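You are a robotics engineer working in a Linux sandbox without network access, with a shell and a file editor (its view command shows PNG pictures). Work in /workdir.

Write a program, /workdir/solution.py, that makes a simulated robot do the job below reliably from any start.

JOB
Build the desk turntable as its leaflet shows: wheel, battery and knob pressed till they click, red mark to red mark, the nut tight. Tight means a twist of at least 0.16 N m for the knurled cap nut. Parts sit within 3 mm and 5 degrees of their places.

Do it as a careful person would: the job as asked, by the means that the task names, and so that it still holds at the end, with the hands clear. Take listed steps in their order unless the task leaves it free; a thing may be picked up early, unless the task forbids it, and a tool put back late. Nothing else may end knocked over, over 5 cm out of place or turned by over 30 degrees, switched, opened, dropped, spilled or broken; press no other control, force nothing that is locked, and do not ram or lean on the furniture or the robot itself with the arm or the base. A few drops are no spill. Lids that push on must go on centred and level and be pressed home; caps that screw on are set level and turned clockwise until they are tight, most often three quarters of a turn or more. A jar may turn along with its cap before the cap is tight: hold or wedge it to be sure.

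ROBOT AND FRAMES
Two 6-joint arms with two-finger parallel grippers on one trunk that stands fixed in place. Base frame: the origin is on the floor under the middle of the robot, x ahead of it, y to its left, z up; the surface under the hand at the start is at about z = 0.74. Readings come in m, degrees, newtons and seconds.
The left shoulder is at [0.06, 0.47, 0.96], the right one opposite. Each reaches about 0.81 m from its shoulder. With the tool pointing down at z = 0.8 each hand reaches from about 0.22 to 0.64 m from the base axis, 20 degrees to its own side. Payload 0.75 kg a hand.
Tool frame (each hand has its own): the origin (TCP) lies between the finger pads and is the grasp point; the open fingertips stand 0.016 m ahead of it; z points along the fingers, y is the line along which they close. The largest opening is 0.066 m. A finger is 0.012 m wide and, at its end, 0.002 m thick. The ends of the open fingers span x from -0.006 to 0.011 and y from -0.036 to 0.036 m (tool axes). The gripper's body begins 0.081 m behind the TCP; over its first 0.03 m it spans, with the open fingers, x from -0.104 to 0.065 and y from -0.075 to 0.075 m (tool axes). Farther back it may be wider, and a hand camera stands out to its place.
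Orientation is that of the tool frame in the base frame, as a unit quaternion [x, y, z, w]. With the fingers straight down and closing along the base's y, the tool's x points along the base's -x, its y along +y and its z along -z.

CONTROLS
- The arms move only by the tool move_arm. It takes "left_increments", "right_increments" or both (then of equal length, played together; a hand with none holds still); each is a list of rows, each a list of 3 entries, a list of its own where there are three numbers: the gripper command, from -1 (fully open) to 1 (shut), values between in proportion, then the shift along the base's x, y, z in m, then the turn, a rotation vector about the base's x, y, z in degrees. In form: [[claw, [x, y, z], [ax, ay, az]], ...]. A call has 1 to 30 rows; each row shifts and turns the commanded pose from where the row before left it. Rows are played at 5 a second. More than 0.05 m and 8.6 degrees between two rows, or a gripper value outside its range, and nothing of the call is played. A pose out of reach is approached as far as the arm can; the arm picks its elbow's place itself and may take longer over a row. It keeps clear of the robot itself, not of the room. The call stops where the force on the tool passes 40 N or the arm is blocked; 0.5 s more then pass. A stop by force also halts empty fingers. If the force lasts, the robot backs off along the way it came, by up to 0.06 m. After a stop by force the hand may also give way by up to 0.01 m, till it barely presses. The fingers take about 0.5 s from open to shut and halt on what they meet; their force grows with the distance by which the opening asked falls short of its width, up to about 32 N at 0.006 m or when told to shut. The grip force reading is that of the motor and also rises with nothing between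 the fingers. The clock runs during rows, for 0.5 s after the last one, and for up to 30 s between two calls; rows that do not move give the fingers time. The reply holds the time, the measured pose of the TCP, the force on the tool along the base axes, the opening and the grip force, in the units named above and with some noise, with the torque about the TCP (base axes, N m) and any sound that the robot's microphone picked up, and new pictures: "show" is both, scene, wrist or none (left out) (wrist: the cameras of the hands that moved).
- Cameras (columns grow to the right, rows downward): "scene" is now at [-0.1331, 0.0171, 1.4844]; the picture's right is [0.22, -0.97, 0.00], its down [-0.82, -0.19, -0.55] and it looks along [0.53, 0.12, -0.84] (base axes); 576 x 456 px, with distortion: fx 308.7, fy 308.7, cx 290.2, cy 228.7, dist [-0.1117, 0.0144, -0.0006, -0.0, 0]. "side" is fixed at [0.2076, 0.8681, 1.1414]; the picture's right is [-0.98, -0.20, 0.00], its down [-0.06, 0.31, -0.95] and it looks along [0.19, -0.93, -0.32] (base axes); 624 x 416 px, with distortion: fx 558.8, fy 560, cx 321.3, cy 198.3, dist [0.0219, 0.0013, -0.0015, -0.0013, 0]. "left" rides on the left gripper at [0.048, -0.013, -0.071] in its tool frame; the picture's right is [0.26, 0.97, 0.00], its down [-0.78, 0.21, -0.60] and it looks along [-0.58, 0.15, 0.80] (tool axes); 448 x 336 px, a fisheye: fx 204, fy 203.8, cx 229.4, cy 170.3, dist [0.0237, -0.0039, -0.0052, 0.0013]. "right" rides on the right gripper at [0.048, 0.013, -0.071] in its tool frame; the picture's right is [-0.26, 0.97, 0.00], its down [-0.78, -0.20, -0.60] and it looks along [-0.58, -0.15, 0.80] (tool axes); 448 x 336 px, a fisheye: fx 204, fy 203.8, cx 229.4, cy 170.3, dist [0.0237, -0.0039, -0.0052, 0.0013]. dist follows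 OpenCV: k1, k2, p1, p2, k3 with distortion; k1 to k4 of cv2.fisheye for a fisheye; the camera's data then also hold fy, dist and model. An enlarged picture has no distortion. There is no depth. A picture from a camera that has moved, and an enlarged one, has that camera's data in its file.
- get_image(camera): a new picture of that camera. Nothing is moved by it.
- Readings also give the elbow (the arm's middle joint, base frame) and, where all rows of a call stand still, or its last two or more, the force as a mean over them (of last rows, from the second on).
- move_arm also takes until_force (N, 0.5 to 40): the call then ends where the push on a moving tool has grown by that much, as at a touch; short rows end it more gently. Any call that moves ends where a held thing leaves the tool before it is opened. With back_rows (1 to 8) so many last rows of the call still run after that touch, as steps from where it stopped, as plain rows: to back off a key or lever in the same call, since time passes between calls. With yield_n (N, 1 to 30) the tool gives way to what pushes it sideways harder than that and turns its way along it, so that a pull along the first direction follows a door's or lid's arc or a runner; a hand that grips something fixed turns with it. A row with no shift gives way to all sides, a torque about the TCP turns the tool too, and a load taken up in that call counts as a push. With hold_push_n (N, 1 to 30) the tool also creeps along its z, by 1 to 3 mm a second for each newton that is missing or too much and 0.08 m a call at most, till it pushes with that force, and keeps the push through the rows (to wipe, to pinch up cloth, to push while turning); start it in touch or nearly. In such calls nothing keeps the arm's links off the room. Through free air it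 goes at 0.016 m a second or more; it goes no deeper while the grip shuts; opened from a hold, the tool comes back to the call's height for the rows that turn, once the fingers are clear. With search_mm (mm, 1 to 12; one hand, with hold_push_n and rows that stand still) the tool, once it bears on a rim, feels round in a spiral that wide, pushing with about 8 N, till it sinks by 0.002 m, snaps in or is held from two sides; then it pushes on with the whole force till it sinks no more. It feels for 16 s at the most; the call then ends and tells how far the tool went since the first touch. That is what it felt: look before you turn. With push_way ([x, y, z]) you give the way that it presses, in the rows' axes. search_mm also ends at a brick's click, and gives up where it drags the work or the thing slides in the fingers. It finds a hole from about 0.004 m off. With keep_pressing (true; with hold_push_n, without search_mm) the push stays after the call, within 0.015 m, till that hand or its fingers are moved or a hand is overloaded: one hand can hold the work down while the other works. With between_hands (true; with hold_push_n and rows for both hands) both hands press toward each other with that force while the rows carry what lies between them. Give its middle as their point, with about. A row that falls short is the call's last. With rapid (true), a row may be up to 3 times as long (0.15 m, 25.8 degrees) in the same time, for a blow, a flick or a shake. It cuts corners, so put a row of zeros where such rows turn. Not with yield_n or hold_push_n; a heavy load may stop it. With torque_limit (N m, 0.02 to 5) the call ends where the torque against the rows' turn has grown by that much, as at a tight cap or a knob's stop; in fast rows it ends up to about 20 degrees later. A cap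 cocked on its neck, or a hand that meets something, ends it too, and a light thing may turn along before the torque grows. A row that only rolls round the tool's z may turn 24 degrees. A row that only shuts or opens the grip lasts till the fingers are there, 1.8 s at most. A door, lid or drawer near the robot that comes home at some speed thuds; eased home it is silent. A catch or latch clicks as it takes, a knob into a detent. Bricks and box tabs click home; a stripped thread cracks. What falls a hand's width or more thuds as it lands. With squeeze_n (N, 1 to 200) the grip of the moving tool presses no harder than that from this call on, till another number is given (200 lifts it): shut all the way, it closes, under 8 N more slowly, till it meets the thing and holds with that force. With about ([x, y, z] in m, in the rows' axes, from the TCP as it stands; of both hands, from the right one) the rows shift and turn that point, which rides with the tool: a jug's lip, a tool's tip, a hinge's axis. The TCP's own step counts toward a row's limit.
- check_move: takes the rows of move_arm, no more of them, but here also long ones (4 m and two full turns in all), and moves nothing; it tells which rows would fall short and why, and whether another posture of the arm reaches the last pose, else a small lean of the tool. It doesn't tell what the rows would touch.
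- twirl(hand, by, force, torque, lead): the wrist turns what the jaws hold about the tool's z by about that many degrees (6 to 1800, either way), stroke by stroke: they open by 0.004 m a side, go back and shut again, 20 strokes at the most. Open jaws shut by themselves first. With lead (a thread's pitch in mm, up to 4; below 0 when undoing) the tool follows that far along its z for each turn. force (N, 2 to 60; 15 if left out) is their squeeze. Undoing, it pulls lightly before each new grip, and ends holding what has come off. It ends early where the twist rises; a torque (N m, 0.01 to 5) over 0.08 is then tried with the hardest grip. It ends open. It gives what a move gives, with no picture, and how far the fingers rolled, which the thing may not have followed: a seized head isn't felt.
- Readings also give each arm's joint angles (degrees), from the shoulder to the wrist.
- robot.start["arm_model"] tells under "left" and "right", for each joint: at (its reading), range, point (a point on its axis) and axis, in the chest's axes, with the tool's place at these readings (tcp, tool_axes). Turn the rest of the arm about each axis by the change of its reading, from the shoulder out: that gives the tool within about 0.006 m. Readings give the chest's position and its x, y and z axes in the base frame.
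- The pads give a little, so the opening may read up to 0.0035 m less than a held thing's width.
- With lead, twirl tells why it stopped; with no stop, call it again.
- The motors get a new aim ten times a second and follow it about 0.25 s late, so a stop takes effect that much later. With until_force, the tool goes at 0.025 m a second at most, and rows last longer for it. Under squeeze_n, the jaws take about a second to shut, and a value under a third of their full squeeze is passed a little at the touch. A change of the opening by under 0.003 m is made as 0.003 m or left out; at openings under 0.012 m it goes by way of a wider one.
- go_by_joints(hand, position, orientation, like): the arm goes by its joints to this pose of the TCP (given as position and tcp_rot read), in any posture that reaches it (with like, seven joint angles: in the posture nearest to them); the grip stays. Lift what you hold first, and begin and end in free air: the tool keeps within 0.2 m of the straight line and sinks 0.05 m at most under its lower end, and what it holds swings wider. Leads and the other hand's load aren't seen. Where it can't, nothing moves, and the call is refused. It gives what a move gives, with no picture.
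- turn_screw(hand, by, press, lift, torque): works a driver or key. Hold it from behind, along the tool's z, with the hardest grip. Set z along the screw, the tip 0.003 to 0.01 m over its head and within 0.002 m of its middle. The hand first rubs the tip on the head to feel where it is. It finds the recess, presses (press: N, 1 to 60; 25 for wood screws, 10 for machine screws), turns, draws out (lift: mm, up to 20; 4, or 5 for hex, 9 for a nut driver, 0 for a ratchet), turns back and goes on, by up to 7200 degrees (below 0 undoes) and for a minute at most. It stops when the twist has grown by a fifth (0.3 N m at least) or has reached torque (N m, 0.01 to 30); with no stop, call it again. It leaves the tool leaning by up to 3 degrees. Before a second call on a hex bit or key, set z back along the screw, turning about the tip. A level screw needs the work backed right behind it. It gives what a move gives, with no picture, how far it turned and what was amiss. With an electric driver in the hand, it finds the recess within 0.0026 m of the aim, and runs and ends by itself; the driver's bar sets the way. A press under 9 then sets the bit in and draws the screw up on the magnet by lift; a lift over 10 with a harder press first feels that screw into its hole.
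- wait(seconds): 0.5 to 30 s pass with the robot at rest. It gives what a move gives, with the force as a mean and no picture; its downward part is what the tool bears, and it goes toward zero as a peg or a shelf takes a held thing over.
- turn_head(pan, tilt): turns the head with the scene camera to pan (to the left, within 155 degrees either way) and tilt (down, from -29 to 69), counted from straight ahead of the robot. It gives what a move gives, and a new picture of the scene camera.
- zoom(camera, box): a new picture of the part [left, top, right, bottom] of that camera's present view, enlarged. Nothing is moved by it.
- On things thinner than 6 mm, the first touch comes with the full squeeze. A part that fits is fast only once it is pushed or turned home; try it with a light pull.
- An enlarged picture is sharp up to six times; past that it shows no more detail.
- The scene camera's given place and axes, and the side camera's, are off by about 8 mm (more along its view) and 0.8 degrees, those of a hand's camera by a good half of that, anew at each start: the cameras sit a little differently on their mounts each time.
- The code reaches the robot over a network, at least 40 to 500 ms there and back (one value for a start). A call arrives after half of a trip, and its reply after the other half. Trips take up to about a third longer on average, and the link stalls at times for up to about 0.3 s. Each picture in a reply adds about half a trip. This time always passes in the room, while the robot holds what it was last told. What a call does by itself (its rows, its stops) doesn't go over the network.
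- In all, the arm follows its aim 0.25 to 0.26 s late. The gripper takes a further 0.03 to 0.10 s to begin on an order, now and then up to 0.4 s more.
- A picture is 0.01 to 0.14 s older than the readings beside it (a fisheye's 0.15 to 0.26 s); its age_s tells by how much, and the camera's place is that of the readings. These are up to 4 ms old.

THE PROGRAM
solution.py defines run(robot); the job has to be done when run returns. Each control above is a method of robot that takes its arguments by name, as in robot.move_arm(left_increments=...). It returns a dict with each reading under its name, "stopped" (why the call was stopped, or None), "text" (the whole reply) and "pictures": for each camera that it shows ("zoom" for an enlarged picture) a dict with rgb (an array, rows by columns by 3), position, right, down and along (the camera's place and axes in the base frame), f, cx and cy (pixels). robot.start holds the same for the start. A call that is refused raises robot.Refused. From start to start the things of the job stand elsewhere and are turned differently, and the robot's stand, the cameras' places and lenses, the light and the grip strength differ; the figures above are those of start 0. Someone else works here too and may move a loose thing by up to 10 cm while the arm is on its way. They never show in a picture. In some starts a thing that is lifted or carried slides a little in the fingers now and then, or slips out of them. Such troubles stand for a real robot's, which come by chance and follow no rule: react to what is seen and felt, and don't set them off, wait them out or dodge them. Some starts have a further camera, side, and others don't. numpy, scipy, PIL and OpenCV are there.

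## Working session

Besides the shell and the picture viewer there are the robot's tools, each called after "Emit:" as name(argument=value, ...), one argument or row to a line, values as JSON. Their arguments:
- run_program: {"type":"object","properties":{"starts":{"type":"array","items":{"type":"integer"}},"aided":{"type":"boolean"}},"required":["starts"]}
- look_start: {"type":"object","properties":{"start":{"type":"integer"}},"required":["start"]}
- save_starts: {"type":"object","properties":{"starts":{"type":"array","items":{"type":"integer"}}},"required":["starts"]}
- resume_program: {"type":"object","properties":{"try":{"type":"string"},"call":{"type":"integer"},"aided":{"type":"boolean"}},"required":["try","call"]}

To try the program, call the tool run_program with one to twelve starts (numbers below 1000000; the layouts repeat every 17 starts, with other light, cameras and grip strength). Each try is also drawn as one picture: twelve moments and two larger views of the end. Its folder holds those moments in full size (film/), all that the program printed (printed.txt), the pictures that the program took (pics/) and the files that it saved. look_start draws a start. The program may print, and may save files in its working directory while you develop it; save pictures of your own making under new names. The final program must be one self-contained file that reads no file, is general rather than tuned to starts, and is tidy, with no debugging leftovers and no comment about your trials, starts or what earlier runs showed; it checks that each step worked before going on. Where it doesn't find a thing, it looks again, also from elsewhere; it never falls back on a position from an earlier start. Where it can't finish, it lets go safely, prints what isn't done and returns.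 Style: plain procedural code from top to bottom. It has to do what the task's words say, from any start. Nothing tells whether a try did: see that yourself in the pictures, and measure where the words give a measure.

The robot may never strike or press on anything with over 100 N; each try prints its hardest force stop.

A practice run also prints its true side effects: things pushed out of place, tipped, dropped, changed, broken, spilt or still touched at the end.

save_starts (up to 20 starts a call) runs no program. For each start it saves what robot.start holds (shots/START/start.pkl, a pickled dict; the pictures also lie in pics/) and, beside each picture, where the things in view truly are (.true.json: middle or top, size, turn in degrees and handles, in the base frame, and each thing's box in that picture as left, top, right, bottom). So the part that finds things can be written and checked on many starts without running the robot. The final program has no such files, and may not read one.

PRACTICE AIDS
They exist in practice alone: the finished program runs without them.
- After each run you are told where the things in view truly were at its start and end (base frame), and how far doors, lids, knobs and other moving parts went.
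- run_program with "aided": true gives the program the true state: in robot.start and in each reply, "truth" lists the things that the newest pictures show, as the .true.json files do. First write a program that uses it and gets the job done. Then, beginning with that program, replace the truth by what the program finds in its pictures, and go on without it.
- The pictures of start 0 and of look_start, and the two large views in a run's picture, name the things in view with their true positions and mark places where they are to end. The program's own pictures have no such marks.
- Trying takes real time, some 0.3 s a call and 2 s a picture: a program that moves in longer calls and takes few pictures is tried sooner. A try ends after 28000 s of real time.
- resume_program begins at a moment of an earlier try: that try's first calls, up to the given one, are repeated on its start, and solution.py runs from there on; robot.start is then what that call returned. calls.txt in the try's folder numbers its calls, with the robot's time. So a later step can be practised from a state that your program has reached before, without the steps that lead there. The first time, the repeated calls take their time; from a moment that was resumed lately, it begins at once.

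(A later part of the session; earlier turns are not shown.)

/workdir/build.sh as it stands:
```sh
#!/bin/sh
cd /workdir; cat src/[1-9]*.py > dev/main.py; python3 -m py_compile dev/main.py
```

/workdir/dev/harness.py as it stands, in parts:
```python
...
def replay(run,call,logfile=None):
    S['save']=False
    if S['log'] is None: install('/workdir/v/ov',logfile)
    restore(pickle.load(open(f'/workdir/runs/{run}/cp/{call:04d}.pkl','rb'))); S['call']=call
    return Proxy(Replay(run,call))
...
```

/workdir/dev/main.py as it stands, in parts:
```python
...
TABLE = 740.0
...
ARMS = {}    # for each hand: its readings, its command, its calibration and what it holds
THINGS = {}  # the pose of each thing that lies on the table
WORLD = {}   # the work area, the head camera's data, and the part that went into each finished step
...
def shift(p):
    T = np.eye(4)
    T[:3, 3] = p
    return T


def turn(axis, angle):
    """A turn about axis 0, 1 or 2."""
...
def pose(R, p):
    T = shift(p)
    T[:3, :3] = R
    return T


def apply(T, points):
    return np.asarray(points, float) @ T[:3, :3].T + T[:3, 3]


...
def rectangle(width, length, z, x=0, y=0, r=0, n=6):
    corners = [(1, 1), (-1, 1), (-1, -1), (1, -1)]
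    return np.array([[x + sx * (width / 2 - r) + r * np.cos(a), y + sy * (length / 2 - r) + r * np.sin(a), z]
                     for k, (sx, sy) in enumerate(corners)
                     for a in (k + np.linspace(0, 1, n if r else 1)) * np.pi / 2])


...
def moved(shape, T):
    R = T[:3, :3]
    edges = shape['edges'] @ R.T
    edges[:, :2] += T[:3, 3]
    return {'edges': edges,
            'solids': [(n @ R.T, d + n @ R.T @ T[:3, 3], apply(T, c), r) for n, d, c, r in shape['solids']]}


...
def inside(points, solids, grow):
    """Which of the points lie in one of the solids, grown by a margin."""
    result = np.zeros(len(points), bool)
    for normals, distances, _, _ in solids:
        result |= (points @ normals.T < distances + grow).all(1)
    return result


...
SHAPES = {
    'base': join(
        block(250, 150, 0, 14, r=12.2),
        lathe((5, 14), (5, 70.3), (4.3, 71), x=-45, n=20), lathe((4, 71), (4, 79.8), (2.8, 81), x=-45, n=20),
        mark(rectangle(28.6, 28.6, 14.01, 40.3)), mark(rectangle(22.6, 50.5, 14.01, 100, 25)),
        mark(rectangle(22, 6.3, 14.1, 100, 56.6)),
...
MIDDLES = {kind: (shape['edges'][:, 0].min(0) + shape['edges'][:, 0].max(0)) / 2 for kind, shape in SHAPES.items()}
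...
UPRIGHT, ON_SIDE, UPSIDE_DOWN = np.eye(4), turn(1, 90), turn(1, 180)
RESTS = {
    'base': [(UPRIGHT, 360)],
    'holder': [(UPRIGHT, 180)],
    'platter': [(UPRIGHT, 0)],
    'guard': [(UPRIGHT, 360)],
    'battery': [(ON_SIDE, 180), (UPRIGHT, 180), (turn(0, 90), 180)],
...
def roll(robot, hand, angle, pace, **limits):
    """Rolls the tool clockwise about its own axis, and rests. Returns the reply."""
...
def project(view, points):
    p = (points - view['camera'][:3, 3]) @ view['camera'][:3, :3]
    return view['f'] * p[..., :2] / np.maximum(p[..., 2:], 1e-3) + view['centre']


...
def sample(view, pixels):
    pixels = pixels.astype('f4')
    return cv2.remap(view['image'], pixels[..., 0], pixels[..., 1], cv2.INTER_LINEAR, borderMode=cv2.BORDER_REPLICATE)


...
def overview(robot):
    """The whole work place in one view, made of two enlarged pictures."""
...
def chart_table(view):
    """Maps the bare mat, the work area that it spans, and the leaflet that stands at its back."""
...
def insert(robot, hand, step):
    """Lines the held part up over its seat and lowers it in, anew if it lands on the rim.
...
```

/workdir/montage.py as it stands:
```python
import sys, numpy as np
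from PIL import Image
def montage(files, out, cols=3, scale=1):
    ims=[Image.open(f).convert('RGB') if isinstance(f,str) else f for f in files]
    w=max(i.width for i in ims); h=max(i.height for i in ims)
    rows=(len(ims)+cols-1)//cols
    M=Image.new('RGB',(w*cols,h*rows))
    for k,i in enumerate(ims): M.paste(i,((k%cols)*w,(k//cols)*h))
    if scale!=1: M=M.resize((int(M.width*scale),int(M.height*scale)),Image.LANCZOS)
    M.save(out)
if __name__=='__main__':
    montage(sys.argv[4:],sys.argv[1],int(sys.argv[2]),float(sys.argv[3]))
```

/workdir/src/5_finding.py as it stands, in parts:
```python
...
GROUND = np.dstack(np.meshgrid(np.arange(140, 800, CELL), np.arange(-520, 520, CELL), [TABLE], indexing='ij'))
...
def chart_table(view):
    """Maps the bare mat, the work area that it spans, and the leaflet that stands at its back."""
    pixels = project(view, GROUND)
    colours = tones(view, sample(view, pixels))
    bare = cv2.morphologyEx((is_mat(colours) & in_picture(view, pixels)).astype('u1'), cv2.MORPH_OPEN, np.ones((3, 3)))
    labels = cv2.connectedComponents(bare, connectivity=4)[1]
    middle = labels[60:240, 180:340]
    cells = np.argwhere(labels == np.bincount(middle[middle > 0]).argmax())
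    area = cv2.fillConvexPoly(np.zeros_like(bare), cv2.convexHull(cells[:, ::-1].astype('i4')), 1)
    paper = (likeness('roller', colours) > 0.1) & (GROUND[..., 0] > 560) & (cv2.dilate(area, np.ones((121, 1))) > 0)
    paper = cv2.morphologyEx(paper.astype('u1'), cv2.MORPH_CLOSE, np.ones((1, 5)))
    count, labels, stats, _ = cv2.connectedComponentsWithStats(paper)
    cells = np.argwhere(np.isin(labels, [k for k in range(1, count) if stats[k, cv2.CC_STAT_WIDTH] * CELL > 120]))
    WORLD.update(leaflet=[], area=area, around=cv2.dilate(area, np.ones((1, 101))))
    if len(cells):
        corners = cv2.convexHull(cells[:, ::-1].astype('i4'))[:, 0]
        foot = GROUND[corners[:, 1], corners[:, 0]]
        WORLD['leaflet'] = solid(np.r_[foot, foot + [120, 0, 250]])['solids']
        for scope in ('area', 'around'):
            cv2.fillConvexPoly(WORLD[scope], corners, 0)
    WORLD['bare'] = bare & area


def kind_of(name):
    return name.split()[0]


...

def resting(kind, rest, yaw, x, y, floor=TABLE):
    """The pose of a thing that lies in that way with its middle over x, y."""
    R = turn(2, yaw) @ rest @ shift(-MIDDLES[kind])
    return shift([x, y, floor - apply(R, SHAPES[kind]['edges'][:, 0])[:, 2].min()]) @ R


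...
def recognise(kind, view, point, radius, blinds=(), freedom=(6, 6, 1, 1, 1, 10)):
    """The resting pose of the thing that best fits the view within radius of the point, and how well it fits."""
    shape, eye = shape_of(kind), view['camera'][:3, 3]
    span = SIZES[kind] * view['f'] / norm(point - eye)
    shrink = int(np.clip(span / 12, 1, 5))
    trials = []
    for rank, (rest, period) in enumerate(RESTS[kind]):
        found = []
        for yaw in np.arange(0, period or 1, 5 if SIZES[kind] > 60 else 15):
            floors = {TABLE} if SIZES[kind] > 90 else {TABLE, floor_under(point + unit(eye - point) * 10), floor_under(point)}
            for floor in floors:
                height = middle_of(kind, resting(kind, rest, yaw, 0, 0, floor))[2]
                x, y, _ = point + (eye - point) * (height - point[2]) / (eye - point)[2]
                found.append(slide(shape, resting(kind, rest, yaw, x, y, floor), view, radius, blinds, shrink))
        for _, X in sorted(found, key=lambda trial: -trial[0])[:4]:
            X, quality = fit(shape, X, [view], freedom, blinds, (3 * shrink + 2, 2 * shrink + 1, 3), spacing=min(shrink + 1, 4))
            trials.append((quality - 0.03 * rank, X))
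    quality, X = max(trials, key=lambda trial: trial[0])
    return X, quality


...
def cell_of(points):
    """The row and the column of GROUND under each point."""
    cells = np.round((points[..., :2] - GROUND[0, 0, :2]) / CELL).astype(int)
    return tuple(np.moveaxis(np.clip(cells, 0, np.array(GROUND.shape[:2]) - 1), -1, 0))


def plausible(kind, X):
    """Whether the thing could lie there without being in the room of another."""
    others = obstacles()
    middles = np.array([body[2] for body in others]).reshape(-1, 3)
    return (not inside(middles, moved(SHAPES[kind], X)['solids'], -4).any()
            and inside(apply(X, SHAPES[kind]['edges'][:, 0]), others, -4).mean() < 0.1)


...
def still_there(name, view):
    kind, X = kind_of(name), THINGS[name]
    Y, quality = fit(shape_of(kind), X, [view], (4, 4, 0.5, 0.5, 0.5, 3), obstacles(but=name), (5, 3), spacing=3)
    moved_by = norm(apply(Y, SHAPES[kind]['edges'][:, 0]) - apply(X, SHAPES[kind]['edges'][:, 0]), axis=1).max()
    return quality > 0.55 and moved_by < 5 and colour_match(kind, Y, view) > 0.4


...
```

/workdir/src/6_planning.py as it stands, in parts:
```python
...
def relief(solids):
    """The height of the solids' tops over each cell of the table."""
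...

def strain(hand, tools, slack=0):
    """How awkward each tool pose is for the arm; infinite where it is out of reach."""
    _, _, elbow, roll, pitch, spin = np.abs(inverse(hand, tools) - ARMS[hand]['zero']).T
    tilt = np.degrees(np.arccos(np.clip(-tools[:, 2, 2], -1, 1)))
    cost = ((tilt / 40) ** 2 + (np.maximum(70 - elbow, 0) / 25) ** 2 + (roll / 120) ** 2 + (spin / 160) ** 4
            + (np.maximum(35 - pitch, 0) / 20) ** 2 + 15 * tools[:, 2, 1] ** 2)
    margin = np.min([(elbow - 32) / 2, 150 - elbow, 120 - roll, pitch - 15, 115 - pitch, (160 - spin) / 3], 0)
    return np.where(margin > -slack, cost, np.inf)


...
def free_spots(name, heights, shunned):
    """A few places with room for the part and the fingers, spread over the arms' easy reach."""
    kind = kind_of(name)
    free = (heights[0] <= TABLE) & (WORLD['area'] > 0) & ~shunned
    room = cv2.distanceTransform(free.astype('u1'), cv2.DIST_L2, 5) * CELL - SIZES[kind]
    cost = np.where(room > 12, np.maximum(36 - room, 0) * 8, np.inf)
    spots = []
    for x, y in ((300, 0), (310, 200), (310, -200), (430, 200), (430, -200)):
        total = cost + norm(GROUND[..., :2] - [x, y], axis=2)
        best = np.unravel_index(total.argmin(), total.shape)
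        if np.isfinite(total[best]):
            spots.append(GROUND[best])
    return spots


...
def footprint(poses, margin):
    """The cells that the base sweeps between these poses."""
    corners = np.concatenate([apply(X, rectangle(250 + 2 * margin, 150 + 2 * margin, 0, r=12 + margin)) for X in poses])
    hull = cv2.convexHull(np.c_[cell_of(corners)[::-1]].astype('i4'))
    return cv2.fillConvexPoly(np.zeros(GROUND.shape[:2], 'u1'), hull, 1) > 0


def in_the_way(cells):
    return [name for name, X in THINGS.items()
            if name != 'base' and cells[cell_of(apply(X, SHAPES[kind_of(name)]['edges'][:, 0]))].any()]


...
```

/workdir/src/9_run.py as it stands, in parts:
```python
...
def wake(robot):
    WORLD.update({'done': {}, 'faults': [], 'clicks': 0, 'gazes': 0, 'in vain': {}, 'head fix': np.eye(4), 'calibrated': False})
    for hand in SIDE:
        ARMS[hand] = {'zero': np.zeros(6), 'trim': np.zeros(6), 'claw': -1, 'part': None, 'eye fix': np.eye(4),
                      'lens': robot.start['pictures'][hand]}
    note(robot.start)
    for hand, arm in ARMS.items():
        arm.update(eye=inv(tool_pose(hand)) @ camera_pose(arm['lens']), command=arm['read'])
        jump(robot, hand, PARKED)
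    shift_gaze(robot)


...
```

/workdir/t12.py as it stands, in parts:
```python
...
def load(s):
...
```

```bash
cd /workdir && cat > t19.py <<'E'
import sys; sys.path.insert(0,'dev')
import pickle,numpy as np, main as M
from scipy.optimize import least_squares
np.set_printoptions(precision=0,suppress=True,linewidth=160)
L=pickle.load(open('v/bodyL.pkl','rb'))
Ts=np.array([X for _,X in L]); r=Ts[:,0,:3]; x=Ts[:,0,3]; z=Ts[:,2,3]
def gap(S): 
    return np.min([x+r@np.array([a,s*b,c])-lim for a,b,c,lim in np.reshape(S,(-1,4)) for s in (1,-1)],0)
s=least_squares(lambda p:gap(p),[0,5,-155,222,0,25,-70,230,-115,18,-110,180],loss='soft_l1',f_scale=4)
print(s.x.reshape(-1,4),np.percentile(s.fun,[0,5,50,95,100]))
for S in ([0,0,-130,232,0,20,-60,232,-110,10,-80,200],):
    print(np.percentile(gap(S),[0,5,50,95,100]))
E
python3 t19.py; python3 - <<'E'
import json,glob
xs=[]
for s in range(17):
    T=json.load(open(glob.glob(f'/workdir/shots/{s}/pics/*scene.true.json')[0]))
    T=T if isinstance(T,list) else T.get('things',T)
    xs.append((s,min((round(t['centre'][0]*1000),t['name']) for t in T if 'plug' not in t['name'] and 'lead' not in t['name'] and -0.4<t['centre'][1]<0.42)))
print(xs)
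E
```

```text
[[ -61.   25. -100.  163.]
 [  -5.   22. -107.  216.]
 [-291.  105. -304.  -88.]] [-94. -19.  -0.  16.  29.]
[-105.  -67.  -14.    4.    8.]
[(0, (288, 'knurled cap nut')), (1, (242, 'knurled cap nut')), (2, (295, 'roller')), (3, (245, 'drive wheel')), (4, (306, 'brass bearing')), (5, (307, 'knurled cap nut')), (6, (302, 'roller')), (7, (295, 'stepper motor')), (8, (298, 'brass bearing')), (9, (262, 'drive wheel')), (10, (280, 'brass bearing')), (11, (302, 'battery pack')), (12, (290, 'battery pack')), (13, (285, 'speed knob')), (14, (288, 'speed knob')), (15, (270, 'wheel guard')), (16, (293, 'stepper motor'))]
```

```bash
cd /workdir
python3 - <<'E'
import re
def sub(f,a,b):
    s=open(f).read(); assert s.count(a)==1,(f,a,s.count(a)); open(f,'w').write(s.replace(a,b))
f='src/5_finding.py'
sub(f,'''    """Maps the bare mat, the work area that it spans, and the leaflet that stands at its back."""''',
'''    """Maps the bare mat, the work area that it spans up to the line of tape, and the leaflet that stands at its back."""''')
sub(f,'''    labels = cv2.connectedComponents(bare, connectivity=4)[1]
''','''    tape = cv2.HoughLines((1 - bare) & np.roll(bare, 9, 1) & np.roll(bare, -9, 1), 1, np.radians(0.5), 80)
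    for distance, slant in [] if tape is None else tape[0]:
        rows, columns = np.indices(bare.shape)
        bare[np.abs(columns * np.cos(slant) + rows * np.sin(slant) - distance) < 2] = 0
    labels = cv2.connectedComponents(bare, connectivity=4)[1]
''')
sub(f,'''    for rank, (rest, period) in enumerate(RESTS[kind]):
        found = []
''','''    for rank, (rest, period) in enumerate(RESTS[kind]):
        if rest is UPSIDE_DOWN and view['source'] == 'scene':
            continue
        found = []
''')
sub(f,'''def resting(kind, rest, yaw, x, y, floor=TABLE):
    """The pose of a thing that lies in that way with its middle over x, y."""
    R = turn(2, yaw) @ rest @ shift(-MIDDLES[kind])
    return shift([x, y, floor - apply(R, SHAPES[kind]['edges'][:, 0])[:, 2].min()]) @ R
''','''def corners(kind, X):
    return apply(X, SHAPES[kind]['edges'][:, 0])


def resting(kind, rest, yaw, x, y, floor=TABLE):
    """The pose of a thing that lies in that way with its middle over x, y."""
    R = turn(2, yaw) @ rest @ shift(-MIDDLES[kind])
    return shift([x, y, floor - corners(kind, R)[:, 2].min()]) @ R
''')
sub(f,"inside(apply(X, SHAPES[kind]['edges'][:, 0]), others, -4)","inside(corners(kind, X), others, -4)")
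sub(f,"norm(apply(Y, SHAPES[kind]['edges'][:, 0]) - apply(X, SHAPES[kind]['edges'][:, 0]), axis=1).max()","norm(corners(kind, Y) - corners(kind, X), axis=1).max()")
sub(f,'''        corners = cv2.convexHull(cells[:, ::-1].astype('i4'))[:, 0]
        foot = GROUND[corners[:, 1], corners[:, 0]]''','''        hull = cv2.convexHull(cells[:, ::-1].astype('i4'))[:, 0]
        foot = GROUND[hull[:, 1], hull[:, 0]]''')
sub(f,"cv2.fillConvexPoly(WORLD[scope], corners, 0)","cv2.fillConvexPoly(WORLD[scope], hull, 0)")
f='src/6_planning.py'
sub(f,'''def strain(hand, tools, slack=0):
    """How awkward each tool pose is for the arm; infinite where it is out of reach."""
''','''def body_gap(tools):
    """How much room the hand has before the robot's own stand at each tool pose."""
    balls = np.array([[x, side * y, z, r] for x, y, z, r in ((0, 11, -153, 91), (2, 21, -70, 101), (-115, 18, -110, 49))
                      for side in (1, -1)])
    middles = balls[:, :3] @ tools[:, :3, :3].transpose(0, 2, 1) + tools[:, None, :3, 3]
    return (norm(np.maximum(middles[..., [0, 2]] - [131, 803], 0), axis=2) - balls[:, 3]).min(1)


def strain(hand, tools, slack=0):
    """How awkward each tool pose is for the arm; infinite where it is out of reach.
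    A pose like one that has not worked costs more."""
''')
sub(f,'''    cost = ((tilt / 40) ** 2 + (np.maximum(70 - elbow, 0) / 25) ** 2 + (roll / 120) ** 2 + (spin / 160) ** 4
            + (np.maximum(35 - pitch, 0) / 20) ** 2 + 15 * tools[:, 2, 1] ** 2)
    margin = np.min([(elbow - 32) / 2, 150 - elbow, 120 - roll, pitch - 15, 115 - pitch, (160 - spin) / 3], 0)
''','''    gap = body_gap(tools)
    cost = ((tilt / 40) ** 2 + (np.maximum(70 - elbow, 0) / 25) ** 2 + (roll / 120) ** 2 + (spin / 160) ** 4
            + (np.maximum(35 - pitch, 0) / 20) ** 2 + (np.maximum(20 - gap, 0) / 7) ** 2 + 15 * tools[:, 2, 1] ** 2)
    for T in ARMS[hand]['setbacks']:
        cost += 3 * ((norm(tools[:, :3, 3] - T[:3, 3], axis=1) < 25) & (norm(tools[:, :3, :3] - T[:3, :3], axis=(1, 2)) < 0.5))
    margin = np.min([(elbow - 32) / 2, 150 - elbow, 120 - roll, pitch - 15, 115 - pitch, (160 - spin) / 3, gap], 0)
''')
sub(f,"free = (heights[0] <= TABLE) & (WORLD['area'] > 0) & ~shunned","""own = relief(moved(SHAPES[kind], THINGS[name])['solids']) > TABLE if name in THINGS else False
    free = (heights[0] <= TABLE) & ((WORLD['bare'] > 0) | own) & ~shunned""")
sub(f,"cells[cell_of(apply(X, SHAPES[kind_of(name)]['edges'][:, 0]))].any()]","cells[cell_of(corners(kind_of(name), X))].any()]")
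sub(f,'''    corners = np.concatenate([apply(X, rectangle(250 + 2 * margin, 150 + 2 * margin, 0, r=12 + margin)) for X in poses])
    hull = cv2.convexHull(np.c_[cell_of(corners)[::-1]].astype('i4'))''','''    rim = np.concatenate([apply(X, rectangle(250 + 2 * margin, 150 + 2 * margin, 0, r=12 + margin)) for X in poses])
    hull = cv2.convexHull(np.c_[cell_of(rim)[::-1]].astype('i4'))''')
f='src/9_run.py'
sub(f,"'claw': -1, 'part': None, 'eye fix': np.eye(4),\n                      'lens'","'claw': -1, 'part': None, 'setbacks': [],\n                      'eye fix': np.eye(4), 'lens'")
E
./build.sh; cat t12.py; cat t13.py | head -30
```

```text
# offline planning on the true layouts
import sys,time,json; sys.path.insert(0,'/workdir/dev')
from show import *; from truth import things
N={'turntable base':'base','roller holder':'holder','brass bearing':'bearing','stepper motor':'motor','dotted platter':'platter','wheel guard':'guard','drive wheel':'wheel','knurled cap nut':'nut','battery pack':'battery','speed knob':'knob','roller':'roller'}
for h in M.SIDE: M.ARMS[h]=dict(zero=np.zeros(6))
def load(s):
    M.THINGS.clear(); W=M.WORLD; W['done']={}; W['leaflet']=[]; k=0; T=things(s)
    line=[t['centre'][1] for t in T if 'plug' in t['name']]; line=max(line)*1000+55 if line else -330
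    for t in T:
        if t['name'] not in N: continue
        n=N[t['name']]; c=np.array(t['centre'])*1000
        if n=='roller':
            k+=1; n=f'roller {k}'; rest=M.RESTS['roller'][{751:1,753:2}.get(round(c[2]),0)][0]
        else: rest=M.RESTS[n][0][0]
        M.THINGS[n]=M.resting(M.kind_of(n),rest,t['yaw'],c[0],c[1],752 if n[:6]=='roller' and c[2]>760 else 740)
    G=M.GROUND; W['area']=((G[...,0]>220)&(G[...,0]<700)&(G[...,1]>line)&(G[...,1]<line+620)).astype('u1')
def tilt(T): return int(M.angle_between(T[:3,2],-M.UP))
def do(name,seat,shun=None):
    out=''
    for i in range(4):
        p=M.plan(name,seat,shun)
        if p is None: return out+' NONE'
        out+=f" {p['hand'][0]}{tilt(p['pick'])}>{tilt(p['put'])}({p['cost']:.0f})"
        if p['place'] is None: return out
        M.THINGS[name]=p['place']; out+='*'
        if shun is not None: return out
    return out+' LOOP'
if __name__=='__main__':
  for s in map(int,sys.argv[1:]) if sys.argv[1:] else range(17):
    load(s); t=time.time(); X=M.THINGS['base']; Y=M.choose_stand(); C=M.corridor(X,Y)
    print(s,X[:2,3],'->',Y[:2,3],round(M.awkwardness(Y),1),'missing',[n for n in M.NAMES if n not in M.THINGS])
    o=''
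    for n in M.in_the_way(C):
        if n=='holder': o+=' HOLDER'; continue
        seat=[Y@S for k,S in M.STEPS if k==M.kind_of(n)][0]; o+=' '+n+do(n,seat,C|M.footprint([Y],25))
    print('   clear',o); M.THINGS['base']=Y; o=''
    for i,(k,S) in enumerate(M.STEPS):
        ns=[n for n in M.THINGS if M.kind_of(n)==k]
        if not ns: continue
        n=ns[0]; o+=' '+k[:3]+do(n,Y@S); M.WORLD['done'][i]=n; del M.THINGS[n]
    print('   ',o,round(time.time()-t))
import sys; sys.path.insert(0,'/workdir/dev')
import harness as H; from show import *
r=H.replay('010_start12',114); r.robot.n=116; M.WORLD['in vain']={}
v=M.overview(r); M.chart_table(v); print(v['mat']); sc=cv2.erode(M.WORLD['area'],np.ones((5,5)))
for kind in ('roller','nut'):
  for p in M.candidates(kind,v,sc,()):
    X,q=M.recognise(kind,v,p,0.6*M.SIZES[kind]); print(kind,p,round(q,2),round(M.colour_match(kind,X,v),2),M.plausible(kind,X))
im=img(v); T=M.tones(v,v['image']); L=M.likeness('roller',T); L2=M.likeness('nut',T)
A=cv2.resize((np.dstack([M.WORLD['area'],M.WORLD['around'],M.WORLD['bare']])*200)[::-1,::-1].astype('u1'),None,fx=1.3,fy=1.3)
sheet([im,np.dstack([L,L2,M.is_mat(T)*0.4]).__mul__(255).astype('u1'),A],2,0.7)
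```

```bash
cd /workdir && cat dev/show.py | head -30; cat > t20.py <<'E'
import sys; sys.path.insert(0,'/workdir/dev')
import harness as H; from show import *; import glob
ims=[]
for run in sys.argv[1:]:
    cps=sorted(int(f[-8:-4]) for f in glob.glob(f'runs/{run}/cp/*.pkl'))
    for c in (cps[0],cps[3]):
        r=H.replay(run,c)
        while r.robot.R[r.robot.n+1][0]!='zoom' or r.robot.R[r.robot.n+1][1]['camera']!='scene': r.robot.n+=1
        v=M.overview(r); M.chart_table(v)
        top=M.sample(v,M.project(v,M.GROUND))
        top=top*(0.45+0.55*M.WORLD['area'][...,None]); top[...,0]+=60*M.WORLD['bare']
        ims.append(np.clip(top,0,255)[::-1,::-1].astype('u1'))
cv2.imwrite('v/a.png',np.vstack([np.hstack(ims[i:i+4]) for i in range(0,len(ims),4)])[...,::-1])
E
python3 t20.py 015_start{1,4,6,9,12,13} >/dev/null
```

```text
import sys; sys.path.insert(0,'/workdir'); sys.path.insert(0,'/workdir/dev')
from montage import montage
from PIL import Image
import numpy as np, cv2, pickle
import main as M
np.set_printoptions(precision=2,suppress=True,linewidth=200)
def img(v,scale=1):
    im=np.clip(v['image'],0,255).astype('u1')
    return im if scale==1 else cv2.resize(im,None,fx=scale,fy=scale,interpolation=cv2.INTER_CUBIC)
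def draw(im,shape,X,v,blinds=(),scale=1,col=(255,0,255)):
    P,uv,n=M.outline(v.get('shape',shape),X,v,blinds,3)
    for u in (uv+0.5)*scale-0.5: cv2.circle(im,(int(u[0]*16),int(u[1]*16)),8,col,-1,cv2.LINE_AA,4)
    return im
def sheet(ims,cols,scale=1,out='/workdir/v/a.png'): montage([Image.fromarray(i) for i in ims],out,cols,scale)
```

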